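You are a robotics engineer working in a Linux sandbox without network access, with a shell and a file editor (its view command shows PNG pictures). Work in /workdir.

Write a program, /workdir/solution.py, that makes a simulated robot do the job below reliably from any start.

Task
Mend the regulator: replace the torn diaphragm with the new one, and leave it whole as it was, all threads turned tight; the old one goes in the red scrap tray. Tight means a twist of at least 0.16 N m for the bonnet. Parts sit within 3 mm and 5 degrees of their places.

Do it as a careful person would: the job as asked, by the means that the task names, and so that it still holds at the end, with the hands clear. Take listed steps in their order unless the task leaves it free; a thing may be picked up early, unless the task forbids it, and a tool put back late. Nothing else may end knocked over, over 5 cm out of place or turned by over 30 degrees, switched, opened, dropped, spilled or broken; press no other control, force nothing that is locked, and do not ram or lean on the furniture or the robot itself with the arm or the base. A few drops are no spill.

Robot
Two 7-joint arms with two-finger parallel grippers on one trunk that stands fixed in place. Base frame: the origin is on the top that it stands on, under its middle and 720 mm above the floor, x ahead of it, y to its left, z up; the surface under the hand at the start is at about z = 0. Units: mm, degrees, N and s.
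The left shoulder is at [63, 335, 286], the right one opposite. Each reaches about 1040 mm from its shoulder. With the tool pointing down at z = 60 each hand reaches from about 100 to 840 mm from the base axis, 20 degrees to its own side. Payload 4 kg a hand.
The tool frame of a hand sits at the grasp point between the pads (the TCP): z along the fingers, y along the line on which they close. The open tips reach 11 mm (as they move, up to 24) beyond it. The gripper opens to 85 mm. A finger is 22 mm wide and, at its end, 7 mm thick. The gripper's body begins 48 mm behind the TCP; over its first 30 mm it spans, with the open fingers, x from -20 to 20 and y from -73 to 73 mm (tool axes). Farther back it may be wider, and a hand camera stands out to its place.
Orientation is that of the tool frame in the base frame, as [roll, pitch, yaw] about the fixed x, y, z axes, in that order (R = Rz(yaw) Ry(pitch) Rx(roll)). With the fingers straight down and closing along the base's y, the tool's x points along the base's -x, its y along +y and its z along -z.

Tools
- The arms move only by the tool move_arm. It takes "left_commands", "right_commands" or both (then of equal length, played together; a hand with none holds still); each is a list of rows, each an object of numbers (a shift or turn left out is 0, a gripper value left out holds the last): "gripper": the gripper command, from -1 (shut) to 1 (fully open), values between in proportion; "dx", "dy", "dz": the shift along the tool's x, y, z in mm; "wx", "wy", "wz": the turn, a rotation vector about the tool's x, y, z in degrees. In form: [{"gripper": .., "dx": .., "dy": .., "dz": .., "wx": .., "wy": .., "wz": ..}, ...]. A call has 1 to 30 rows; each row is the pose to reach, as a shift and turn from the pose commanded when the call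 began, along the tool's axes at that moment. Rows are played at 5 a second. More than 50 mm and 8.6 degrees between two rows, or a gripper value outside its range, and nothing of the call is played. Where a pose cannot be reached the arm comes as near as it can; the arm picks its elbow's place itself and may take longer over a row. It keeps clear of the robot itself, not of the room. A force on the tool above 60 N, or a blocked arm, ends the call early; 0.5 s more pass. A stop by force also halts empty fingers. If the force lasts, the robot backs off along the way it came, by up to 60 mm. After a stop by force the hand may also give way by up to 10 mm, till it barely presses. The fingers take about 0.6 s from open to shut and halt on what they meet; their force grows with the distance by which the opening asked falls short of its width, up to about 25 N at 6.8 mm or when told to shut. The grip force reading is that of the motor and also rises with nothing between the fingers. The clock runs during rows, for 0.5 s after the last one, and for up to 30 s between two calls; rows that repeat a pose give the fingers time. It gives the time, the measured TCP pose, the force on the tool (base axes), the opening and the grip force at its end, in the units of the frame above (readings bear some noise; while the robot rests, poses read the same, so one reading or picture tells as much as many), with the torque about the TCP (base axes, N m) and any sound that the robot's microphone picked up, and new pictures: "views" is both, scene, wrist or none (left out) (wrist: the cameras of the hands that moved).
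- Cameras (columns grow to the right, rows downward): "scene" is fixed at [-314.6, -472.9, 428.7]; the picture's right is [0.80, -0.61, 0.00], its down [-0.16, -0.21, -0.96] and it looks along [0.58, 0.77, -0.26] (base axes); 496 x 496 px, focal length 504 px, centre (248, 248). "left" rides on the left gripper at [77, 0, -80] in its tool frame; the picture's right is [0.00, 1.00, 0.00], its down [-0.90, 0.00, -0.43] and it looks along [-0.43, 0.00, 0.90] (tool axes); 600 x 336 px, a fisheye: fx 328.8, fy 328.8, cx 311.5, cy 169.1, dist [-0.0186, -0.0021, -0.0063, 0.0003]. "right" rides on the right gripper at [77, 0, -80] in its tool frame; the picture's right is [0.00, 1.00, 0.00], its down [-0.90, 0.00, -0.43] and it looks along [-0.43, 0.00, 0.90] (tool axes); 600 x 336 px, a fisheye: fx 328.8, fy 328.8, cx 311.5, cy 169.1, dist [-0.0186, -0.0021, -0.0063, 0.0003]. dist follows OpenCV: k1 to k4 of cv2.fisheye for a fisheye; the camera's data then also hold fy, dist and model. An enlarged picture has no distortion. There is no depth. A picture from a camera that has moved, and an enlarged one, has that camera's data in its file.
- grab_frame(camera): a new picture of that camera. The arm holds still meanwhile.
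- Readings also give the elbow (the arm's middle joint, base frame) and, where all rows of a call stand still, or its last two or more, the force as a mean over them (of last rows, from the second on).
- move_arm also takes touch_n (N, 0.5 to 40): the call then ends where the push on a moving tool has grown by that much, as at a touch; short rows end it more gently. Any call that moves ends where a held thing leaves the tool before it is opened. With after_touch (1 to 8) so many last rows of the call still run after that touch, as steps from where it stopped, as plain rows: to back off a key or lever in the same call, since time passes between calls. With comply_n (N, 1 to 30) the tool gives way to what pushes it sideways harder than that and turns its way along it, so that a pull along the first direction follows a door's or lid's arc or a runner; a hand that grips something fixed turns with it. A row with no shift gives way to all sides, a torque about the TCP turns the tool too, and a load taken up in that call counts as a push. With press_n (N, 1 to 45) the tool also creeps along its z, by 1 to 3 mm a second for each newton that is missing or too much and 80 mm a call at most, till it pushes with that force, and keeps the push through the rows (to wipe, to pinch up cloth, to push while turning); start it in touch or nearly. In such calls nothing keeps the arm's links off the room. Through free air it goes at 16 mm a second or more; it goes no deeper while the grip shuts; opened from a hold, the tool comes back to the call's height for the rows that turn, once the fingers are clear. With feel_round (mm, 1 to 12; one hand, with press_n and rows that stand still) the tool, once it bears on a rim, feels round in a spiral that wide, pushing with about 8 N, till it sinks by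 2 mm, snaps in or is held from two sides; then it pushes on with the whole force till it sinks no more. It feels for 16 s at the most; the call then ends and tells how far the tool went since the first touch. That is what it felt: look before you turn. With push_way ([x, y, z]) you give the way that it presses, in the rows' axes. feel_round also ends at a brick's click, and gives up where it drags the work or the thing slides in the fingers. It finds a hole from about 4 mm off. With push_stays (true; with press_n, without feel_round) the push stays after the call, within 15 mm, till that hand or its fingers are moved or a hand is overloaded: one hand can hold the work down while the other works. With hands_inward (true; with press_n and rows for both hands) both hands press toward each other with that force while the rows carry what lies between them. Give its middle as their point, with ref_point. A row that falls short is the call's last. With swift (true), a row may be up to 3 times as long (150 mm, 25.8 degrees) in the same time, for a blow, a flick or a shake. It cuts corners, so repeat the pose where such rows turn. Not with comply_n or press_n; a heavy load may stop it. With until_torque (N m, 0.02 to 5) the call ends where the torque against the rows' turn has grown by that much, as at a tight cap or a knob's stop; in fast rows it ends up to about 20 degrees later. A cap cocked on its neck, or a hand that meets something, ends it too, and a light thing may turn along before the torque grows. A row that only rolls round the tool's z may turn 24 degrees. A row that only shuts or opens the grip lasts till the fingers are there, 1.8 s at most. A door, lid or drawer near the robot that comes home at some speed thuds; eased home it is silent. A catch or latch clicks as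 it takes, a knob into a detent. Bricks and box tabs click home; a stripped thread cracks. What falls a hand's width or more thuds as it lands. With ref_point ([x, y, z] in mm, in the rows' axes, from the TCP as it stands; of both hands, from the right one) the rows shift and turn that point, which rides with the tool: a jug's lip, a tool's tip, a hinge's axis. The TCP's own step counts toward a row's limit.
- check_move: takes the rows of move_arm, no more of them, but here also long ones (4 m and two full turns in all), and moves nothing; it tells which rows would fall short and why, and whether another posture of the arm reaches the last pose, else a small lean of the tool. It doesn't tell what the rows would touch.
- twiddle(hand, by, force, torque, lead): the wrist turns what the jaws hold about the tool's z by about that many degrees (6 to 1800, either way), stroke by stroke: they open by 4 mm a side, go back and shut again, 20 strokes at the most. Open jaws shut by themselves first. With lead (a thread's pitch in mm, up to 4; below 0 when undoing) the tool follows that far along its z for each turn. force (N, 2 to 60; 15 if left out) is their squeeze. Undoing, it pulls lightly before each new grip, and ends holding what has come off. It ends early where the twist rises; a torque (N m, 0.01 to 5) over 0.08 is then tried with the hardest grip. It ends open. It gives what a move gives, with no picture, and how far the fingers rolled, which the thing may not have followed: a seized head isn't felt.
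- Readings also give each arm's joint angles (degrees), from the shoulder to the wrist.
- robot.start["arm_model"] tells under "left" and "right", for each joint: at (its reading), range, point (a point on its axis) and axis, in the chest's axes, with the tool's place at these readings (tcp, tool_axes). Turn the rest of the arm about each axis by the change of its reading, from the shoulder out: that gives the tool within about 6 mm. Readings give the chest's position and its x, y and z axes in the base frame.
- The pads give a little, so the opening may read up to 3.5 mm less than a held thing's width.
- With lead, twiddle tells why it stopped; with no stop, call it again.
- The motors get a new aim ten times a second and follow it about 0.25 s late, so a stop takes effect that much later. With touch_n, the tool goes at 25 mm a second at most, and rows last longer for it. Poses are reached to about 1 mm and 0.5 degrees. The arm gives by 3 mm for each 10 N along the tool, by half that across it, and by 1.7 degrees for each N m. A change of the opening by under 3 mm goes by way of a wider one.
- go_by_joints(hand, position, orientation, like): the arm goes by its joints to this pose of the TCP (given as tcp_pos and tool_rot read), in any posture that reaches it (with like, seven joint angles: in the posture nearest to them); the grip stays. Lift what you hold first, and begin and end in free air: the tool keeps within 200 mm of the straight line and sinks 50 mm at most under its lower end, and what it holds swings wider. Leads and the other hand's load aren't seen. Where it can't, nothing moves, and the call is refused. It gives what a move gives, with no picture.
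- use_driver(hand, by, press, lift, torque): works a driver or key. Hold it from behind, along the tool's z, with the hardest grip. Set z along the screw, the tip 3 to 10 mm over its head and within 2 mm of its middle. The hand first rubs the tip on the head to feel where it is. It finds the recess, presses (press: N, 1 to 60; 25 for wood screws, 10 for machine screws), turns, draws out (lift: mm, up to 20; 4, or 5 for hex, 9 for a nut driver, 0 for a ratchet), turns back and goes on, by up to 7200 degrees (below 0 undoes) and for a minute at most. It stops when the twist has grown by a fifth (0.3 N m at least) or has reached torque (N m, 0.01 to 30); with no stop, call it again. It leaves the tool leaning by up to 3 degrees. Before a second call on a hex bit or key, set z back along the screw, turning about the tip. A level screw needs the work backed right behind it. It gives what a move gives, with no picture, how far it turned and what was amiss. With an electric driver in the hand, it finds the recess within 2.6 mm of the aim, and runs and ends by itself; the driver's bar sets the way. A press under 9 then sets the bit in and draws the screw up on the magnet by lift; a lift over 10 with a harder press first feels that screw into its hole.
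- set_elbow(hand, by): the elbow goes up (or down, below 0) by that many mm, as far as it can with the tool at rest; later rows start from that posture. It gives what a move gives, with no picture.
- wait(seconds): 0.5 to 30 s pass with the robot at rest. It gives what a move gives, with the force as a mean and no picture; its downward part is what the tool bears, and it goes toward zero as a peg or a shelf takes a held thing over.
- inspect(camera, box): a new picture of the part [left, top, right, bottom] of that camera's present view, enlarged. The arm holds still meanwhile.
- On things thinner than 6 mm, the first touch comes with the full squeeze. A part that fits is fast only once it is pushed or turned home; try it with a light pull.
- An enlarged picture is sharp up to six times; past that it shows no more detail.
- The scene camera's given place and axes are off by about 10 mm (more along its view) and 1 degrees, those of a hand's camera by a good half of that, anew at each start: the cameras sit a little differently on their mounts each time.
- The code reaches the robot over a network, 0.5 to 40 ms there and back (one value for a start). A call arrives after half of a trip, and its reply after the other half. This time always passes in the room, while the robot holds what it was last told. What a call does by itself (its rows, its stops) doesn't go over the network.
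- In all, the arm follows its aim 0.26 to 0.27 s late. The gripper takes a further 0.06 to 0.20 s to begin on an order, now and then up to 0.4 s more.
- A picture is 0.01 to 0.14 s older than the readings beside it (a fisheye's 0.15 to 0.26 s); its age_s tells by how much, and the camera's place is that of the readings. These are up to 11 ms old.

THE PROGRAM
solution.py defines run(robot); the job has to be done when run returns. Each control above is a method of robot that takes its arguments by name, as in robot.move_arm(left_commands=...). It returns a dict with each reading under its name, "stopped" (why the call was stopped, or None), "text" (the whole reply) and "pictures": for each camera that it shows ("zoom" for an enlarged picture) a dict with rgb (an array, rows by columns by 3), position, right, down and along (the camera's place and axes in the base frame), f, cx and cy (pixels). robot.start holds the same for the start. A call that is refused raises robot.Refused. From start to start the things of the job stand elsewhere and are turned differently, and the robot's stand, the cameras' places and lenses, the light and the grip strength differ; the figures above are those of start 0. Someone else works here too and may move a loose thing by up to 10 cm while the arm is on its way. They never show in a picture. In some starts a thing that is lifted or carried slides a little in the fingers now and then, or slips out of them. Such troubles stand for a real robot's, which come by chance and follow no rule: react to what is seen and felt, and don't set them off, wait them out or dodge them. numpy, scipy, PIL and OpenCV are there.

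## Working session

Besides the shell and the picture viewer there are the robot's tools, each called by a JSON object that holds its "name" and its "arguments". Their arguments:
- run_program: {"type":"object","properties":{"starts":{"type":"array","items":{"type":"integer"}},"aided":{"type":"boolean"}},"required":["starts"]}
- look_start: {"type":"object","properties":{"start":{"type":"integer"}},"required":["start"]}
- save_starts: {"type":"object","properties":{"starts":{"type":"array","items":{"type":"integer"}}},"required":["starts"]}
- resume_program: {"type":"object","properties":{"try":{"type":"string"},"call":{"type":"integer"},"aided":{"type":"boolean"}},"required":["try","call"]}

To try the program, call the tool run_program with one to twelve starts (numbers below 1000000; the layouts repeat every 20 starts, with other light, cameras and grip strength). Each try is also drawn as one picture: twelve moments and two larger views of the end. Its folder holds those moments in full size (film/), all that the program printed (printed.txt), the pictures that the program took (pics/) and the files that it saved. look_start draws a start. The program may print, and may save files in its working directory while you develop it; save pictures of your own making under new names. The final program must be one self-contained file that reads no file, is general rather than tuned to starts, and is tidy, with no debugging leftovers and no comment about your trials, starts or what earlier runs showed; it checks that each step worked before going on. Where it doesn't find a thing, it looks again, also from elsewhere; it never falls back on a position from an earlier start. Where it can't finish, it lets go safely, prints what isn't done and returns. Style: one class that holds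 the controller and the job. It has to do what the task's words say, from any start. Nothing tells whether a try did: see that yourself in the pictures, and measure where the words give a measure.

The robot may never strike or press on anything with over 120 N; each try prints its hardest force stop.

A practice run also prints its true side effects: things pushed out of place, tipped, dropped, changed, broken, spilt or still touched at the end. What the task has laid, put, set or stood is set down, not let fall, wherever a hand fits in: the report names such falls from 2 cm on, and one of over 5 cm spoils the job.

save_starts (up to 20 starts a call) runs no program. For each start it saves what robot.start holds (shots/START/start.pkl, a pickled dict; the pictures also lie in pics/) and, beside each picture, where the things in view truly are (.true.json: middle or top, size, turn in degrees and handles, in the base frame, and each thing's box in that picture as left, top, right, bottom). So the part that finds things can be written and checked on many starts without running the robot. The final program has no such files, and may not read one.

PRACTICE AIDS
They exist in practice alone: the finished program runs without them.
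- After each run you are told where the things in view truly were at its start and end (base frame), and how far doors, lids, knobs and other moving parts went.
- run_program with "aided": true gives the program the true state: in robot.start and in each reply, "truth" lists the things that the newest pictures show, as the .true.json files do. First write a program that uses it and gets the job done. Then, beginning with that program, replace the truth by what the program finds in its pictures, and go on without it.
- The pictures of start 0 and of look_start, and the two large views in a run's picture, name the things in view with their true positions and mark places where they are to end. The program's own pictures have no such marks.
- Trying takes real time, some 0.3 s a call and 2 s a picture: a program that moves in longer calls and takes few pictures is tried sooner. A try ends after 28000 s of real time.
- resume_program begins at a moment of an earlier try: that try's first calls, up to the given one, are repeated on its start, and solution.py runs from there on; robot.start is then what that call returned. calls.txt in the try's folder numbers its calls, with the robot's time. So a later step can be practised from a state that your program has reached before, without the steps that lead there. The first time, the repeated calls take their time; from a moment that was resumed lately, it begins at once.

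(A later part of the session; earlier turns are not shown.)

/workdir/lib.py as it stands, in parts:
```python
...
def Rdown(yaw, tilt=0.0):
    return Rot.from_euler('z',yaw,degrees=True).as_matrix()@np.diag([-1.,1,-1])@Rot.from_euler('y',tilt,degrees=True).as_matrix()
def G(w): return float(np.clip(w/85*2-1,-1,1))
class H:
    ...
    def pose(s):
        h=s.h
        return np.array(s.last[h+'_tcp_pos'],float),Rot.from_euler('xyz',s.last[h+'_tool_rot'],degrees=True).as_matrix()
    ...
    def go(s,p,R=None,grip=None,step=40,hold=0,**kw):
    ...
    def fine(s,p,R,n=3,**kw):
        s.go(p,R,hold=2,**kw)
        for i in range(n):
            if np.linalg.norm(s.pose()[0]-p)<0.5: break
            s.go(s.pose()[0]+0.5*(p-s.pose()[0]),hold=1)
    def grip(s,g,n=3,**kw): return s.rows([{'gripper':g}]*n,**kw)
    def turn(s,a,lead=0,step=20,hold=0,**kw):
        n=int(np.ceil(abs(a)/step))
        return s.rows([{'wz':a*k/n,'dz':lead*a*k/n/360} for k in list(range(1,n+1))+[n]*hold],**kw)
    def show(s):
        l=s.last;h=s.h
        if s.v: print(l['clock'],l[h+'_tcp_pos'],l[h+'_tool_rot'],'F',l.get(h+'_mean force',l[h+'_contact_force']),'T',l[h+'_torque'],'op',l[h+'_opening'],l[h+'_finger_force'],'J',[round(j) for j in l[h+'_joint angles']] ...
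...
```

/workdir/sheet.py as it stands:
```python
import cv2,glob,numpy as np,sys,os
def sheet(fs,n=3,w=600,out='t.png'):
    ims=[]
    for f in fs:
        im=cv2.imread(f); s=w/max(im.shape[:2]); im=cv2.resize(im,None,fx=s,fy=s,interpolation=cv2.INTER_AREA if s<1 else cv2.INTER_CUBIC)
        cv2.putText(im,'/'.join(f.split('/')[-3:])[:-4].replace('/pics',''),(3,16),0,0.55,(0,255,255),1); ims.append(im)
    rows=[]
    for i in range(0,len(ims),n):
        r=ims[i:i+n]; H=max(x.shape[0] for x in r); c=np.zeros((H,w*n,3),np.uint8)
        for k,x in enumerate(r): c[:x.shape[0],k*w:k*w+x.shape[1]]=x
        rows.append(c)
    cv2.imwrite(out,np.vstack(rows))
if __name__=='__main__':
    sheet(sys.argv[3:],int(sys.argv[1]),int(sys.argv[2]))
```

```bash
cd /workdir; for d in $(ls -d runs/* | tail -6); do echo == $d; cat $d/printed.txt | cut -c1-220; done
```

```text
== runs/009_start1
Traceback (most recent call last):
  File "solution.py", line 115, in run
    b=A(h.th('bonnet',True)['centre'])[:2]; tr_=A(h.th('scrap tray',True)['centre'])[:2]; d=A(h.th('diaphragm',True)['centre'])[:2]
                                                  ~~~~~~~~~~~~~~~~~~~~~~~^^^^^^^^^^
TypeError: 'NoneType' object is not subscriptable
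== runs/009_start2
   !! 21.5 [214.9, 55.4, 107.3] ['the right upper arm leant on something, up to 69 N', 'hardest press of base, trunk or arm so far: 68 N', 'stops so far: 1', 'stopped in row 17 (right hand): the arm was blocked (upper ar
   !! 23.5 [215.0, 56.6, 109.9] ['the right upper arm leant on something, up to 36 N', 'hardest press of base, trunk or arm so far: 68 N', 'stops so far: 1']
   !! 27.5 [214.5, 55.4, 107.2] ['the right upper arm leant on something, up to 27 N', 'hardest press of base, trunk or arm so far: 68 N', 'stops so far: 1']
   !! 28.6 [214.8, 55.3, 107.6] ['hardest press of base, trunk or arm so far: 68 N', 'stops so far: 1']
   !! 30.2 [214.9, 55.1, 107.6] ['hardest press of base, trunk or arm so far: 68 N', 'stops so far: 1']
   !! 31.7 [215.0, 55.1, 107.7] ['hardest press of base, trunk or arm so far: 68 N', 'stops so far: 1']
   !! 36.2 [215.0, 55.1, 108.7] ['the right upper arm leant on something, up to 51 N', 'hardest press of base, trunk or arm so far: 68 N', 'stops so far: 2', 'stopped in row 17 (right hand): the arm was blocked (upper ar
   !! 38.1 [215.5, 55.0, 109.4] ['the right upper arm leant on something, up to 23 N', 'hardest press of base, trunk or arm so far: 68 N', 'stops so far: 2']
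   !! 42.1 [214.9, 55.7, 108.6] ['the right upper arm leant on something, up to 8 N', 'hardest press of base, trunk or arm so far: 68 N', 'stops so far: 2']
   !! 43.7 [214.7, 54.8, 108.7] ['hardest press of base, trunk or arm so far: 68 N', 'stops so far: 2']
   !! 45.2 [214.6, 54.9, 108.8] ['hardest press of base, trunk or arm so far: 68 N', 'stops so far: 2']
   !! 46.8 [214.7, 54.8, 108.9] ['hardest press of base, trunk or arm so far: 68 N', 'stops so far: 2']
   !! 51.5 [214.8, 55.3, 109.9] ['the right upper arm leant on something, up to 65 N', 'hardest press of base, trunk or arm so far: 68 N', 'stops so far: 3', 'stopped in row 17 (right hand): the arm was blocked (upper ar
   !! 52.8 [215.3, 55.5, 110.8] ['the right upper arm leant on something, up to 15 N', 'hardest press of base, trunk or arm so far: 68 N', 'stops so far: 3']
   !! 56.9 [214.5, 54.7, 109.0] ['the right upper arm leant on something, up to 11 N', 'hardest press of base, trunk or arm so far: 68 N', 'stops so far: 3']
   !! 58.2 [216.4, 56.0, 110.6] ['hardest press of base, trunk or arm so far: 68 N', 'stops so far: 3']
   !! 59.1 [215.2, 55.1, 110.3] ['hardest press of base, trunk or arm so far: 68 N', 'stops so far: 3']
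   !! 60.7 [215.2, 55.1, 110.4] ['hardest press of base, trunk or arm so far: 68 N', 'stops so far: 3']
   !! 62.2 [215.1, 55.2, 110.5] ['hardest press of base, trunk or arm so far: 68 N', 'stops so far: 3']
   !! 66.7 [215.1, 54.7, 111.8] ['the right upper arm leant on something, up to 55 N', 'hardest press of base, trunk or arm so far: 68 N', 'stops so far: 4', 'stopped in row 17 (right hand): the arm was blocked (upper ar
   !! 68.0 [215.1, 54.8, 111.8] ['the right upper arm leant on something, up to 31 N', 'hardest press of base, trunk or arm so far: 68 N', 'stops so far: 4']
pull 3 -10.07 [55.0, 129.0]
   !! 68.8 [215.1, 54.7, 111.8] ['the right upper arm leant on something, up to 30 N', 'hardest press of base, trunk or arm so far: 68 N', 'stops so far: 4']
   !! 70.1 [216.4, 54.6, 113.0] ['the right upper arm leant on something, up to 30 N', 'hardest press of base, trunk or arm so far: 68 N', 'stops so far: 4']
   !! 74.1 [215.2, 54.6, 111.0] ['the right upper arm leant on something, up to 25 N', 'hardest press of base, trunk or arm so far: 68 N', 'stops so far: 4']
   !! 75.7 [215.6, 54.7, 111.7] ['hardest press of base, trunk or arm so far: 68 N', 'stops so far: 4']
   !! 76.6 [215.4, 54.8, 111.8] ['hardest press of base, trunk or arm so far: 68 N', 'stops so far: 4']
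   !! 78.1 [215.2, 55.3, 112.1] ['hardest press of base, trunk or arm so far: 68 N', 'stops so far: 4']
   !! 79.7 [215.1, 55.3, 112.2] ['hardest press of base, trunk or arm so far: 68 N', 'stops so far: 4']
   !! 84.4 [218.9, 56.2, 122.8] ['the right upper arm leant on something, up to 58 N', 'hardest press of base, trunk or arm so far: 68 N', 'stops so far: 5', 'stopped in row 17 (right hand): the arm was blocked (upper ar
   !! 85.7 [218.6, 56.9, 124.0] ['hardest press of base, trunk or arm so far: 68 N', 'stops so far: 5']
pull 4 -1.24 [67.0, 142.0]
   !! 87.1 [217.9, 56.4, 171.2] ['hardest press of base, trunk or arm so far: 68 N', 'stops so far: 5']
   held bonnet 87.1 tcp [217.9  56.4 171.2] off [-0.3  0.  20.2] tilt 1 yaw 5.0 op 32.5 42.3
   !! 90.6 [86.1, 84.1, 169.2] ['hardest press of base, trunk or arm so far: 68 N', 'stops so far: 5']
   !! 92.8 [85.5, 84.8, 66.6] ['hardest press of base, trunk or arm so far: 68 N', 'stops so far: 5']
   !! 93.8 [85.6, 84.9, 66.7] ['hardest press of base, trunk or arm so far: 68 N', 'stops so far: 5']
   !! 94.7 [85.0, 85.6, 66.5] ['hardest press of base, trunk or arm so far: 68 N', 'stops so far: 5']
   !! 95.7 [84.0, 85.1, 66.1] ['hardest press of base, trunk or arm so far: 68 N', 'stops so far: 5']
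   !! 98.0 [84.7, 85.0, 56.8] ['hardest press of base, trunk or arm so far: 68 N', 'stops so far: 5']
bonnet set [85.0, 85.0, 37.0] 0 [0.0, 74.0] want [85. 85.] 0
   !! 99.5 [84.7, 85.0, 56.8] ['hardest press of base, trunk or arm so far: 68 N', 'stops so far: 5']
bonnet left [85.0, 85.0, 37.0] 0 [0.0, 74.0]
   !! 100.9 [85.4, 85.0, 188.6] ['hardest press of base, trunk or arm so far: 68 N', 'stops so far: 5']
   !! 102.3 [218.0, 56.3, 190.6] ['hardest press of base, trunk or arm so far: 68 N', 'stops so far: 5']
   !! 103.2 [217.4, 54.6, 138.1] ['hardest press of base, trunk or arm so far: 68 N', 'stops so far: 5']
   !! 104.8 [216.1, 57.3, 103.5] ['hardest press of base, trunk or arm so far: 68 N', 'stops so far: 5']
   !! 105.8 [216.8, 56.3, 103.8] ['hardest press of base, trunk or arm so far: 68 N', 'stops so far: 5']
   !! 106.7 [216.0, 55.8, 102.8] ['hardest press of base, trunk or arm so far: 68 N', 'stops so far: 5']
   !! 107.6 [216.6, 56.3, 102.7] ['hardest press of base, trunk or arm so far: 68 N', 'stops so far: 5']
   !! 109.2 [216.6, 56.3, 102.6] ['hardest press of base, trunk or arm so far: 68 N', 'stops so far: 5']
   !! 110.0 [216.6, 56.3, 102.6] ['hardest press of base, trunk or arm so far: 68 N', 'stops so far: 5']
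   held range spring 110.0 tcp [216.6  56.3 102.6] off [-0.4 -0.3 19.6] tilt 0 yaw -178.0 op 20.3 41.7
   !! 110.9 [217.1, 57.0, 132.5] ['hardest press of base, trunk or arm so far: 68 N', 'stops so far: 5']
   !! 113.1 [84.2, -14.8, 132.0] ['hardest press of base, trunk or arm so far: 68 N', 'stops so far: 5']
   !! 113.9 [83.9, -14.7, 120.2] ["right hand out of reach, approached as far as the arm can: row 1 (row 1: the arm would meet the robot's body; short by 5.0 mm and 0.0 degrees)", 'hardest press of base, trunk or arm so 
   !! 114.6 [84.1, -14.8, 120.4] ["right hand out of reach, approached as far as the arm can: row 1 (row 1: the arm would meet the robot's body; short by 36.0 mm and 0.0 degrees)", 'hardest press of base, trunk or arm so
   !! 115.3 [84.1, -14.8, 120.4] ["right hand out of reach, approached as far as the arm can: row 1 (row 1: the arm would meet the robot's body; short by 37.0 mm and 0.0 degrees)", 'hardest press of base, trunk or arm so
   !! 116.1 [84.1, -14.8, 120.4] ["right hand out of reach, approached as far as the arm can: row 1 (row 1: the arm would meet the robot's body; short by 36.0 mm and 0.0 degrees)", 'hardest press of base, trunk or arm so
   !! 117.9 [85.6, -15.0, 115.6] ["right hand out of reach, approached as far as the arm can: row 6 (row 6: the arm would meet the robot's body; short by 4.0 mm and 0.0 degrees)", 'hardest press of base, trunk or arm so 
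   !! 119.0 [85.6, -14.9, 115.6] ["right hand out of reach, approached as far as the arm can: row 3 (row 3: the arm would meet the robot's body; short by 4.0 mm and 0.0 degrees)", 'hardest press of base, trunk or arm so 
   !! 119.9 [85.6, -14.9, 115.6] ["right hand out of reach, approached as far as the arm can: row 2 (row 2: the arm would meet the robot's body; short by 3.0 mm and 0.0 degrees)", 'hardest press of base, trunk or arm so 
   !! 121.1 [85.6, -14.9, 115.6] ["right hand out of reach, approached as far as the arm can: row 3 (row 3: the arm would meet the robot's body; short by 4.0 mm and 0.0 degrees)", 'hardest press of base, trunk or arm so 
   !! 122.4 [85.6, -15.1, 113.6] ["right hand out of reach, approached as far as the arm can: row 4 (row 4: the arm would meet the robot's body; short by 4.0 mm and 0.0 degrees)", 'hardest press of base, trunk or arm so 
   !! 123.8 [86.4, -15.5, 111.0] ["right hand out of reach, approached as far as the arm can: row 4 (row 4: the arm would meet the robot's body; short by 3.0 mm and 0.0 degrees)", 'hardest press of base, trunk or arm so 
   !! 124.7 [86.4, -15.5, 111.1] ["right hand out of reach, approached as far as the arm can: row 2 (row 2: the arm would meet the robot's body; short by 3.0 mm and 0.0 degrees)", 'hardest press of base, trunk or arm so 
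   !! 125.8 [86.4, -15.5, 111.1] ["right hand out of reach, approached as far as the arm can: row 3 (row 3: the arm would meet the robot's body; short by 4.0 mm and 0.0 degrees)", 'hardest press of base, trunk or arm so 
   !! 126.8 [86.4, -15.5, 111.1] ["right hand out of reach, approached as far as the arm can: row 2 (row 2: the arm would meet the robot's body; short by 4.0 mm and 0.0 degrees)", 'hardest press of base, trunk or arm so 
   !! 127.9 [86.4, -15.5, 111.1] ["right hand out of reach, approached as far as the arm can: row 3 (row 3: the arm would meet the robot's body; short by 4.0 mm and 0.0 degrees)", 'hardest press of base, trunk or arm so 
   !! 128.9 [86.4, -15.5, 111.1] ["right hand out of reach, approached as far as the arm can: row 2 (row 2: the arm would meet the robot's body; short by 3.0 mm and 0.0 degrees)", 'hardest press of base, trunk or arm so 
   !! 129.8 [86.4, -15.5, 111.1] ["right hand out of reach, approached as far as the arm can: row 2 (row 2: the arm would meet the robot's body; short by 3.0 mm and 0.0 degrees)", 'hardest press of base, trunk or arm so 
   !! 131.1 [86.4, -15.5, 109.9] ["right hand out of reach, approached as far as the arm can: row 4 (row 4: the arm would meet the robot's body; short by 5.0 mm and 0.0 degrees)", 'hardest press of base, trunk or arm so 
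   !! 132.3 [86.4, -15.5, 109.9] ["right hand out of reach, approached as far as the arm can: row 3 (row 3: the arm would meet the robot's body; short by 4.0 mm and 0.0 degrees)", 'hardest press of base, trunk or arm so 
   !! 133.2 [86.4, -15.5, 109.9] ["right hand out of reach, approached as far as the arm can: row 2 (row 2: the arm would meet the robot's body; short by 4.0 mm and 0.0 degrees)", 'hardest press of base, trunk or arm so 
   !! 134.4 [86.4, -15.5, 109.9] ["right hand out of reach, approached as far as the arm can: row 3 (row 3: the arm would meet the robot's body; short by 5.0 mm and 0.0 degrees)", 'hardest press of base, trunk or arm so 
   !! 135.3 [86.4, -15.5, 109.9] ["right hand out of reach, approached as far as the arm can: row 2 (row 2: the arm would meet the robot's body; short by 3.0 mm and 0.0 degrees)", 'hardest press of base, trunk or arm so 
   !! 136.4 [86.4, -15.5, 109.9] ["right hand out of reach, approached as far as the arm can: row 3 (row 3: the arm would meet the robot's body; short by 4.0 mm and 0.0 degrees)", 'hardest press of base, trunk or arm so 
   !! 137.6 [86.4, -15.5, 109.9] ["right hand out of reach, approached as far as the arm can: row 3 (row 3: the arm would meet the robot's body; short by 4.0 mm and 0.0 degrees)", 'hardest press of base, trunk or arm so 
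   !! 138.5 [86.4, -15.5, 109.9] ["right hand out of reach, approached as far as the arm can: row 2 (row 2: the arm would meet the robot's body; short by 4.0 mm and 0.0 degrees)", 'hardest press of base, trunk or arm so 
   !! 139.4 [86.4, -15.5, 109.9] ["right hand out of reach, approached as far as the arm can: row 2 (row 2: the arm would meet the robot's body; short by 3.0 mm and 0.0 degrees)", 'hardest press of base, trunk or arm so 
   !! 140.6 [86.4, -15.5, 109.9] ["right hand out of reach, approached as far as the arm can: row 3 (row 3: the arm would meet the robot's body; short by 4.0 mm and 0.0 degrees)", 'hardest press of base, trunk or arm so 
   !! 141.6 [86.4, -15.5, 109.9] ["right hand out of reach, approached as far as the arm can: row 2 (row 2: the arm would meet the robot's body; short by 3.0 mm and 0.0 degrees)", 'hardest press of base, trunk or arm so 
   !! 142.5 [86.4, -15.5, 109.9] ["right hand out of reach, approached as far as the arm can: row 2 (row 2: the arm would meet the robot's body; short by 3.0 mm and 0.0 degrees)", 'hardest press of base, trunk or arm so 
   !! 143.4 [86.4, -15.5, 109.9] ["right hand out of reach, approached as far as the arm can: row 2 (row 2: the arm would meet the robot's body; short by 3.0 mm and 0.0 degrees)", 'hardest press of base, trunk or arm so 
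   !! 144.4 [86.4, -15.5, 109.9] ["right hand out of reach, approached as far as the arm can: row 2 (row 2: the arm would meet the robot's body; short by 3.0 mm and 0.0 degrees)", 'hardest press of base, trunk or arm so 
   !! 145.5 [86.4, -15.5, 109.9] ["right hand out of reach, approached as far as the arm can: row 3 (row 3: the arm would meet the robot's body; short by 4.0 mm and 0.0 degrees)", 'hardest press of base, trunk or arm so 
   !! 146.5 [86.4, -15.5, 109.9] ["right hand out of reach, approached as far as the arm can: row 2 (row 2: the arm would meet the robot's body; short by 3.0 mm and 0.0 degrees)", 'hardest press of base, trunk or arm so 
   !! 147.4 [86.4, -15.5, 109.9] ["right hand out of reach, approached as far as the arm can: row 2 (row 2: the arm would meet the robot's body; short by 3.0 mm and 0.0 degrees)", 'hardest press of base, trunk or arm so 
   !! 148.6 [86.4, -15.5, 109.9] ["right hand out of reach, approached as far as the arm can: row 3 (row 3: the arm would meet the robot's body; short by 4.0 mm and 0.0 degrees)", 'hardest press of base, trunk or arm so 
   !! 149.5 [86.4, -15.5, 109.9] ["right hand out of reach, approached as far as the arm can: row 2 (row 2: the arm would meet the robot's body; short by 3.0 mm and 0.0 degrees)", 'hardest press of base, trunk or arm so 
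   !! 150.6 [86.4, -15.5, 109.9] ["right hand out of reach, approached as far as the arm can: row 3 (row 3: the arm would meet the robot's body; short by 4.0 mm and 0.0 degrees)", 'hardest press of base, trunk or arm so 
< truncated lines 104-541 >
...o f
   !! 613.9 [93.0, -16.4, 82.0] ["right hand out of reach, approached as far as the arm can: row 3 (row 3: the arm would meet the robot's body; short by 4.0 mm and 0.0 degrees)", 'hardest press of base, trunk or arm so f
   !! 615.0 [93.0, -16.4, 82.0] ["right hand out of reach, approached as far as the arm can: row 3 (row 3: the arm would meet the robot's body; short by 4.0 mm and 0.0 degrees)", 'hardest press of base, trunk or arm so f
   !! 616.2 [93.0, -16.4, 82.0] ["right hand out of reach, approached as far as the arm can: row 3 (row 3: the arm would meet the robot's body; short by 4.0 mm and 0.0 degrees)", 'hardest press of base, trunk or arm so f
   !! 617.1 [93.0, -16.4, 82.0] ["right hand out of reach, approached as far as the arm can: row 2 (row 2: the arm would meet the robot's body; short by 3.0 mm and 0.0 degrees)", 'hardest press of base, trunk or arm so f
   !! 618.0 [93.0, -16.4, 82.0] ["right hand out of reach, approached as far as the arm can: row 2 (row 2: the arm would meet the robot's body; short by 3.0 mm and 0.0 degrees)", 'hardest press of base, trunk or arm so f
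   !! 619.2 [93.0, -16.4, 82.0] ["right hand out of reach, approached as far as the arm can: row 3 (row 3: the arm would meet the robot's body; short by 4.0 mm and 0.0 degrees)", 'hardest press of base, trunk or arm so f
   !! 620.1 [93.0, -16.4, 82.0] ["right hand out of reach, approached as far as the arm can: row 2 (row 2: the arm would meet the robot's body; short by 3.0 mm and 0.0 degrees)", 'hardest press of base, trunk or arm so f
   !! 621.3 [93.0, -16.4, 82.0] ["right hand out of reach, approached as far as the arm can: row 3 (row 3: the arm would meet the robot's body; short by 5.0 mm and 0.0 degrees)", 'hardest press of base, trunk or arm so f
   !! 622.4 [93.0, -16.4, 82.0] ["right hand out of reach, approached as far as the arm can: row 3 (row 3: the arm would meet the robot's body; short by 4.0 mm and 0.0 degrees)", 'hardest press of base, trunk or arm so f
   !! 623.3 [93.0, -16.4, 82.0] ["right hand out of reach, approached as far as the arm can: row 2 (row 2: the arm would meet the robot's body; short by 3.0 mm and 0.0 degrees)", 'hardest press of base, trunk or arm so f
   !! 624.3 [93.0, -16.4, 82.0] ["right hand out of reach, approached as far as the arm can: row 2 (row 2: the arm would meet the robot's body; short by 3.0 mm and 0.0 degrees)", 'hardest press of base, trunk or arm so f
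   !! 625.4 [93.0, -16.4, 82.0] ["right hand out of reach, approached as far as the arm can: row 3 (row 3: the arm would meet the robot's body; short by 4.0 mm and 0.0 degrees)", 'hardest press of base, trunk or arm so f
   !! 626.4 [93.0, -16.4, 82.0] ["right hand out of reach, approached as far as the arm can: row 2 (row 2: the arm would meet the robot's body; short by 3.0 mm and 0.0 degrees)", 'hardest press of base, trunk or arm so f
   !! 627.3 [93.0, -16.4, 82.0] ["right hand out of reach, approached as far as the arm can: row 2 (row 2: the arm would meet the robot's body; short by 3.0 mm and 0.0 degrees)", 'hardest press of base, trunk or arm so f
   !! 628.4 [93.0, -16.4, 82.0] ["right hand out of reach, approached as far as the arm can: row 3 (row 3: the arm would meet the robot's body; short by 4.0 mm and 0.0 degrees)", 'hardest press of base, trunk or arm so f
   !! 629.4 [93.0, -16.4, 82.0] ["right hand out of reach, approached as far as the arm can: row 2 (row 2: the arm would meet the robot's body; short by 3.0 mm and 0.0 degrees)", 'hardest press of base, trunk or arm so f
   !! 630.3 [93.0, -16.4, 82.0] ["right hand out of reach, approached as far as the arm can: row 2 (row 2: the arm would meet the robot's body; short by 3.0 mm and 0.0 degrees)", 'hardest press of base, trunk or arm so f
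   !! 631.5 [93.0, -16.4, 82.0] ["right hand out of reach, approached as far as the arm can: row 3 (row 3: the arm would meet the robot's body; short by 4.0 mm and 0.0 degrees)", 'hardest press of base, trunk or arm so f
   !! 632.6 [93.0, -16.4, 82.0] ["right hand out of reach, approached as far as the arm can: row 3 (row 3: the arm would meet the robot's body; short by 4.0 mm and 0.0 degrees)", 'hardest press of base, trunk or arm so f
   !! 633.7 [93.0, -16.4, 82.0] ["right hand out of reach, approached as far as the arm can: row 3 (row 3: the arm would meet the robot's body; short by 5.0 mm and 0.0 degrees)", 'hardest press of base, trunk or arm so f
   !! 634.7 [93.0, -16.4, 82.0] ["right hand out of reach, approached as far as the arm can: row 2 (row 2: the arm would meet the robot's body; short by 3.0 mm and 0.0 degrees)", 'hardest press of base, trunk or arm so f
   !! 635.6 [93.0, -16.4, 82.0] ["right hand out of reach, approached as far as the arm can: row 2 (row 2: the arm would meet the robot's body; short by 3.0 mm and 0.0 degrees)", 'hardest press of base, trunk or arm so f
   !! 636.5 [93.0, -16.4, 82.0] ["right hand out of reach, approached as far as the arm can: row 2 (row 2: the arm would meet the robot's body; short by 3.0 mm and 0.0 degrees)", 'hardest press of base, trunk or arm so f
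   !! 637.7 [93.0, -16.4, 82.0] ["right hand out of reach, approached as far as the arm can: row 3 (row 3: the arm would meet the robot's body; short by 3.0 mm and 0.0 degrees)", 'hardest press of base, trunk or arm so f
   !! 638.6 [93.0, -16.4, 82.0] ["right hand out of reach, approached as far as the arm can: row 2 (row 2: the arm would meet the robot's body; short by 3.0 mm and 0.0 degrees)", 'hardest press of base, trunk or arm so f
   !! 639.6 [93.0, -16.4, 82.0] ["right hand out of reach, approached as far as the arm can: row 2 (row 2: the arm would meet the robot's body; short by 3.0 mm and 0.0 degrees)", 'hardest press of base, trunk or arm so f
   !! 640.7 [93.0, -16.4, 82.0] ["right hand out of reach, approached as far as the arm can: row 3 (row 3: the arm would meet the robot's body; short by 5.0 mm and 0.0 degrees)", 'hardest press of base, trunk or arm so f
   !! 641.9 [93.0, -16.4, 82.0] ["right hand out of reach, approached as far as the arm can: row 3 (row 3: the arm would meet the robot's body; short by 4.0 mm and 0.0 degrees)", 'hardest press of base, trunk or arm so f
   !! 642.8 [93.0, -16.4, 82.0] ["right hand out of reach, approached as far as the arm can: row 2 (row 2: the arm would meet the robot's body; short by 3.0 mm and 0.0 degrees)", 'hardest press of base, trunk or arm so f
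   !! 643.9 [93.0, -16.4, 82.0] ["right hand out of reach, approached as far as the arm can: row 3 (row 3: the arm would meet the robot's body; short by 4.0 mm and 0.0 degrees)", 'hardest press of base, trunk or arm so f
   !! 644.9 [93.0, -16.4, 82.0] ["right hand out of reach, approached as far as the arm can: row 2 (row 2: the arm would meet the robot's body; short by 3.0 mm and 0.0 degrees)", 'hardest press of base, trunk or arm so f
   !! 646.0 [93.0, -16.4, 82.0] ["right hand out of reach, approached as far as the arm can: row 3 (row 3: the arm would meet the robot's body; short by 4.0 mm and 0.0 degrees)", 'hardest press of base, trunk or arm so f
   !! 647.2 [93.0, -16.4, 82.0] ["right hand out of reach, approached as far as the arm can: row 3 (row 3: the arm would meet the robot's body; short by 4.0 mm and 0.0 degrees)", 'hardest press of base, trunk or arm so f
   !! 648.3 [93.0, -16.4, 82.0] ["right hand out of reach, approached as far as the arm can: row 3 (row 3: the arm would meet the robot's body; short by 4.0 mm and 0.0 degrees)", 'hardest press of base, trunk or arm so f
   !! 649.4 [93.9, -17.7, 80.4] ["right hand out of reach, approached as far as the arm can: row 3 (row 3: the arm would meet the robot's body; short by 3.0 mm and 0.0 degrees)", 'hardest press of base, trunk or arm so f
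   !! 650.6 [94.0, -17.6, 80.5] ["right hand out of reach, approached as far as the arm can: row 3 (row 3: the arm would meet the robot's body; short by 4.0 mm and 0.0 degrees)", 'hardest press of base, trunk or arm so f
   !! 651.7 [93.9, -17.6, 80.5] ["right hand out of reach, approached as far as the arm can: row 3 (row 3: the arm would meet the robot's body; short by 5.0 mm and 0.0 degrees)", 'hardest press of base, trunk or arm so f
   !! 652.9 [93.9, -17.6, 80.5] ["right hand out of reach, approached as far as the arm can: row 3 (row 3: the arm would meet the robot's body; short by 5.0 mm and 0.0 degrees)", 'hardest press of base, trunk or arm so f
   !! 653.8 [94.0, -17.6, 80.5] ["right hand out of reach, approached as far as the arm can: row 2 (row 2: the arm would meet the robot's body; short by 3.0 mm and 0.0 degrees)", 'hardest press of base, trunk or arm so f
   !! 655.0 [94.0, -17.6, 80.5] ["right hand out of reach, approached as far as the arm can: row 3 (row 3: the arm would meet the robot's body; short by 4.0 mm and 0.0 degrees)", 'hardest press of base, trunk or arm so f
   !! 656.1 [93.9, -17.6, 80.5] ["right hand out of reach, approached as far as the arm can: row 3 (row 3: the arm would meet the robot's body; short by 4.0 mm and 0.0 degrees)", 'hardest press of base, trunk or arm so f
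   !! 657.0 [94.0, -17.6, 80.5] ["right hand out of reach, approached as far as the arm can: row 2 (row 2: the arm would meet the robot's body; short by 3.0 mm and 0.0 degrees)", 'hardest press of base, trunk or arm so f
   !! 658.0 [94.0, -17.6, 80.5] ["right hand out of reach, approached as far as the arm can: row 2 (row 2: the arm would meet the robot's body; short by 3.0 mm and 0.0 degrees)", 'hardest press of base, trunk or arm so f
   !! 659.1 [94.0, -17.6, 80.5] ["right hand out of reach, approached as far as the arm can: row 3 (row 3: the arm would meet the robot's body; short by 4.0 mm and 0.0 degrees)", 'hardest press of base, trunk or arm so f
   !! 660.3 [94.0, -17.6, 80.5] ["right hand out of reach, approached as far as the arm can: row 3 (row 3: the arm would meet the robot's body; short by 4.0 mm and 0.0 degrees)", 'hardest press of base, trunk or arm so f
   !! 661.2 [93.9, -17.6, 80.5] ["right hand out of reach, approached as far as the arm can: row 2 (row 2: the arm would meet the robot's body; short by 3.0 mm and 0.0 degrees)", 'hardest press of base, trunk or arm so f
   !! 662.4 [94.0, -17.6, 80.5] ["right hand out of reach, approached as far as the arm can: row 3 (row 3: the arm would meet the robot's body; short by 4.0 mm and 0.0 degrees)", 'hardest press of base, trunk or arm so f
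   !! 663.5 [94.0, -17.6, 80.5] ["right hand out of reach, approached as far as the arm can: row 3 (row 3: the arm would meet the robot's body; short by 4.0 mm and 0.0 degrees)", 'hardest press of base, trunk or arm so f
   !! 664.6 [94.0, -17.6, 80.5] ["right hand out of reach, approached as far as the arm can: row 3 (row 3: the arm would meet the robot's body; short by 4.0 mm and 0.0 degrees)", 'hardest press of base, trunk or arm so f
   !! 665.6 [93.9, -17.6, 80.5] ["right hand out of reach, approached as far as the arm can: row 2 (row 2: the arm would meet the robot's body; short by 3.0 mm and 0.0 degrees)", 'hardest press of base, trunk or arm so f
   !! 666.5 [94.0, -17.6, 80.5] ["right hand out of reach, approached as far as the arm can: row 2 (row 2: the arm would meet the robot's body; short by 3.0 mm and 0.0 degrees)", 'hardest press of base, trunk or arm so f
   !! 667.6 [94.0, -17.6, 80.5] ["right hand out of reach, approached as far as the arm can: row 3 (row 3: the arm would meet the robot's body; short by 4.0 mm and 0.0 degrees)", 'hardest press of base, trunk or arm so f
   !! 669.0 [93.9, -17.6, 79.4] ["right hand out of reach, approached as far as the arm can: row 4 (row 4: the arm would meet the robot's body; short by 5.0 mm and 0.0 degrees)", 'hardest press of base, trunk or arm so f
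   !! 670.1 [93.8, -17.6, 79.4] ["right hand out of reach, approached as far as the arm can: row 3 (row 3: the arm would meet the robot's body; short by 4.0 mm and 0.0 degrees)", 'hardest press of base, trunk or arm so f
Traceback (most recent call last):
  File "solution.py", line 128, in run
    h.bring('range spring',40,40,sp[1],0,92)
    ~~~~~~~^^^^^^^^^^^^^^^^^^^^^^^^^^^^^^^^^
  File "solution.py", line 107, in bring
    t=s.th(n,True); print(n,'set',t['centre'],t['tilt'],t['foot_top_z'],'want',xy,zf)
                                  ~^^^^^^^^^^
TypeError: 'NoneType' object is not subscriptable
== runs/009_start3
Traceback (most recent call last):
  File "solution.py", line 115, in run
    b=A(h.th('bonnet',True)['centre'])[:2]; tr_=A(h.th('scrap tray',True)['centre'])[:2]; d=A(h.th('diaphragm',True)['centre'])[:2]
                                                  ~~~~~~~~~~~~~~~~~~~~~~~^^^^^^^^^^
TypeError: 'NoneType' object is not subscriptable
== runs/009_start4
Traceback (most recent call last):
  File "solution.py", line 115, in run
    b=A(h.th('bonnet',True)['centre'])[:2]; tr_=A(h.th('scrap tray',True)['centre'])[:2]; d=A(h.th('diaphragm',True)['centre'])[:2]
                                                  ~~~~~~~~~~~~~~~~~~~~~~~^^^^^^^^^^
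TypeError: 'NoneType' object is not subscriptable
== runs/009_start5
Traceback (most recent call last):
  File "solution.py", line 115, in run
    b=A(h.th('bonnet',True)['centre'])[:2]; tr_=A(h.th('scrap tray',True)['centre'])[:2]; d=A(h.th('diaphragm',True)['centre'])[:2]
                                                  ~~~~~~~~~~~~~~~~~~~~~~~^^^^^^^^^^
TypeError: 'NoneType' object is not subscriptable
== runs/009_start6
Traceback (most recent call last):
  File "solution.py", line 115, in run
    b=A(h.th('bonnet',True)['centre'])[:2]; tr_=A(h.th('scrap tray',True)['centre'])[:2]; d=A(h.th('diaphragm',True)['centre'])[:2]
                                                  ~~~~~~~~~~~~~~~~~~~~~~~^^^^^^^^^^
TypeError: 'NoneType' object is not subscriptable
```

```bash
cd /workdir; python3 sheet.py 3 500 $(ls runs/009_start1/pics/*right.png | tail -1) $(ls runs/009_start2/pics/*right.png | sed -n 2p) $(ls runs/009_start4/pics/*right.png | tail -1) $(ls runs/009_start1/film/*.png | tail -1) $(ls runs/009_start2/film/*.png | sed -n 2p)  $(ls runs/009_start2/film/*.png | sed -n 3p); cat $(ls runs/009_start1/pics/*right.json | tail -1)
```

```text
{"position": [93.3, 0.0, 462.3], "right": [0.0015, 1.0, 0.0002], "down": [0.9007, -0.0015, 0.4343], "along": [0.4343, -0.0005, -0.9007], "f": 328.8, "cx": 311.5, "cy": 169.1, "fy": 328.8, "dist": [-0.0186, -0.0021, -0.0063, 0.0003], "model": "fisheye", "age_s": 0.234}
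```

View /workdir/t.png

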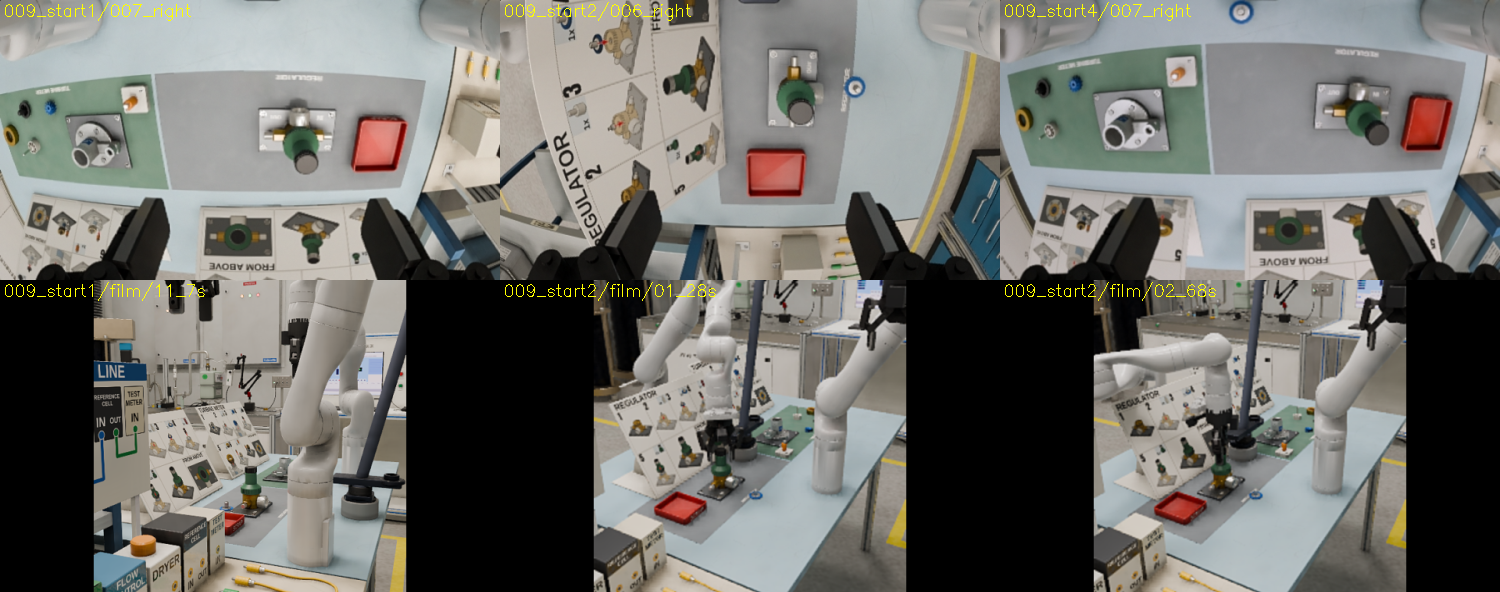

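```bash
cd /workdir; cat > probe.py <<'EOF'
A=np.array
def wrap(a): return (a+180)%360-180
def nat(p): return np.degrees(np.arctan2(p[1]+330,p[0]-60))-180
class J(H):
    held=None; zmin=999; ncall=0
    def th(s,n,look=False):
        if look: s.last2=s.r.grab_frame(camera=s.h); src=s.last2
        else: src=s.last
        for t in src.get('truth') or []:
            if t['name']==n: return t
    def mv(s,p,yaw=None,**kw):
        p=A(p,float); p0,R0=s.pose(); y0=np.degrees(np.arctan2(-R0[1,0],-R0[0,0])); y0=nat(p0)+wrap(y0-nat(p0))
        if yaw is None: yaw=y0
        if abs(yaw-y0)>150: s.go((p+p0)/2,Rdown((yaw+y0)/2),**kw)
        s.go(p,Rdown(yaw),**kw)
    def up(s):
        if abs(s.last['right_joint angles'][2])>15:
            a=s.last['right_joint angles']; s.last=s.r.set_elbow(hand='right',by=300); print('   elbow',[round(x) for x in a],'->',[round(x) for x in s.last['right_joint angles']],s.last['clock'])
    def rows(s,rows,**kw):
        s.ncall+=1
        if s.ncall>400: raise RuntimeError('too long')
        r=H.rows(s,rows,**kw); s.zmin=min(s.zmin,r['right_elbow'][2])
        extra=[x[:200] for x in r['text'].split('\n') if not x.startswith(('left_','right_','chest','clock','right joints','left joints','hardest','stops so')) and 'as was asked' not in x]
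        if extra: print('   !!',r['clock'],r[s.h+'_tcp_pos'],extra)
        if s.held:
            t=s.th(s.held)
            if t:
                p,R=s.pose(); o=R.T@(A(t['centre'])-p)
                if s.o is None or np.linalg.norm(o-s.o)>1.6 or abs(t['tilt']-s.tl)>1:
                    print('   held' if s.o is None else '   SLID',s.held,r['clock'],'tcp',p,'off',o.round(1),'tilt',t['tilt'],'op',r[s.h+'_opening'],r[s.h+'_finger_force']); s.o=o; s.tl=t['tilt']
        return r
    def can(s,c,z,yaw):
        p0,R0=s.pose()
        rows=[dict(zip(('dx','dy','dz','wx','wy','wz'),map(float,np.r_[R0.T@(A(p)-p0),Rot.from_matrix(R0.T@Rdown(yaw)).as_rotvec(degrees=True)]))) for p in ([c[0],c[1],190],[c[0],c[1],z])]
        return 'every row' in s.r.check_move(**{s.h+'_commands':rows})['text']
    def take(s,n,dz,w):
        for k in range(3):
            s.go([*s.pose()[0][:2],max(190,s.pose()[0][2])],grip=G(w))
            t=s.th(n,True)
            for q in ([250,0,350],[200,-60,350],[350,120,350]):
                if t is None: s.mv(q,nat(q)+(90 if q[0]==200 else 0)); t=s.th(n,True)
            if t is None: raise RuntimeError('lost '+n)
            c=A(t['centre']); z=t['foot_top_z'][0]+dz
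            if t['tilt']>10: print('LYING',t); s.r.grab_frame(camera='scene'); s.mv([c[0],c[1],150],views='wrist'); raise RuntimeError('lying')
            for yaw in nat(c)+A([0,-30,30,-60,60,90,-90]):
                if s.can(c,z,yaw): break
            R=Rdown(yaw); s.mv([c[0],c[1],190],yaw); s.up(); s.go([c[0],c[1],t['foot_top_z'][1]+35],R)
            t2=s.th(n,True)
            if t2 is None or np.linalg.norm(A(t2['centre'])-c)>1.5: print('   MOVED',n,c,t2 and t2['centre']); continue
            s.fine(A([c[0],c[1],z]),R,step=15); s.grip(-1); s.th(n,True); s.held=n; s.o=None; s.grip(-1,1)
            if s.last[s.h+'_opening']>5: return
            print('   missed',n,s.th(n))
    def ok(s):
        t=s.th(s.held,s.last[s.h+'_opening']<5 or s.th(s.held) is None)
        if s.last[s.h+'_opening']<5 or t is None or np.linalg.norm(A(t['centre'])-s.pose()[0])>50:
            print('   DROPPED',s.held,t,s.pose()[0]); s.held=None; s.r.grab_frame(camera='scene'); return False
        return True
    def bring(s,n,dz,w,xy,zf,zc,ins=False,have=False):
        for k in range(3):
            if not have: s.take(n,dz,w)
            have=False
            s.go([*s.pose()[0][:2],zc+dz],step=20)
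            if not s.ok(): continue
            s.mv([*xy,zc+dz],nat(xy),step=20)
            if not s.ok(): continue
            t=s.th(n,True); off=A(t['centre'])-s.pose()[0]; dz2=s.pose()[0][2]-t['foot_top_z'][0]
            tgt=A([xy[0]-(off[0] if abs(off[0])>1 else 0),xy[1]-(off[1] if abs(off[1])>1 else 0),zf+dz2+(20 if n=='range spring' and ins else 9)])
            s.fine(tgt,Rdown(nat(xy)),step=20)
            if not s.ok(): continue
            s.go([*tgt[:2],zf+dz2-3],step=1.5,touch_n=6 if ins else 2)
            t=s.th(n); print(n,'set',t['centre'],t['tilt'],t['foot_top_z'],'want',xy,zf)
            if ins and t['foot_top_z'][0]>zf+1.2:
                s.rows([{}]*3,press_n=10,feel_round=3); t=s.th(n,True); print(n,'felt',t['centre'],t['tilt'],t['foot_top_z'])
            s.held=None; s.grip(G(w)); t=s.th(n); print('   left',t['centre'],t['tilt'],t['foot_top_z']); return
def run(robot):
    l=H(robot,'left'); l.v=False; l.go([*l.pose()[0][:2],480]); l.go([200,560,480])
    h=J(robot,'right'); h.last=l.last; h.v=False
    T={t['name']:t for t in robot.start['truth']}
    h.go([*h.pose()[0][:2],380]); h.mv([250,50,380],-120); h.up()
    b=A(T['bonnet']['centre'])[:2]; tr_=A(T['red scrap tray']['top'])[:2]; d=A(T['diaphragm']['centre'])[:2]
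    u=(tr_-b)/np.linalg.norm(tr_-b); u=np.round(u); v=A([u[1],-u[0]])
    sp=sorted([b-u*a+v*c for a,c in ((130,-30),(130,70),(50,-120),(-50,-120),(0,-190),(0,100))],key=lambda q:(np.linalg.norm(q-d)<85)+2*(np.linalg.norm(q)<140))
    y=nat(b); h.mv([*b,200],y,grip=G(52)); h.up(); h.turn(90,step=23); h.fine(A([*b,106]),Rdown(y-90))
    for k in range(9):
        h.grip(-1)
        if k==0: h.turn(-6,step=3); h.show(); print('grip',h.last['right_finger_force'],h.last['right_torque'])
        h.turn(-180+6*(k==0),lead=1.5,step=15)
        if k>=4:
            h.go(h.pose()[0]+[0,0,2],hold=3); f=h.last['right_mean force'][2]; print('pull',k,f,h.th('bonnet')['foot_top_z'],[round(x) for x in h.last['right_joint angles']])
            if f>-3: break
            h.go(h.pose()[0]+[0,0,f*0.3])
        z=h.pose()[0][2]; h.grip(G(52)); h.turn(180,step=23); h.fine(A([*b,z]),Rdown(y-90))
    h.held='bonnet'; h.o=None
    h.bring('bonnet',55,55,sp[0],0,115,have=True)
    h.bring('range spring',40,40,sp[1],0,92)
    h.bring('torn diaphragm',32.5,30,tr_-u*15,4,85)
    h.bring('diaphragm',32.5,30,b,58,85,True)
    h.bring('range spring',40,40,b,63,92,True)
    h.bring('bonnet',55,55,b,56,115,True)
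    h.go([*b,200]); print('elbow min',h.zmin)
EOF
cat lib.py probe.py > solution.py
```

```text
(no output)
```

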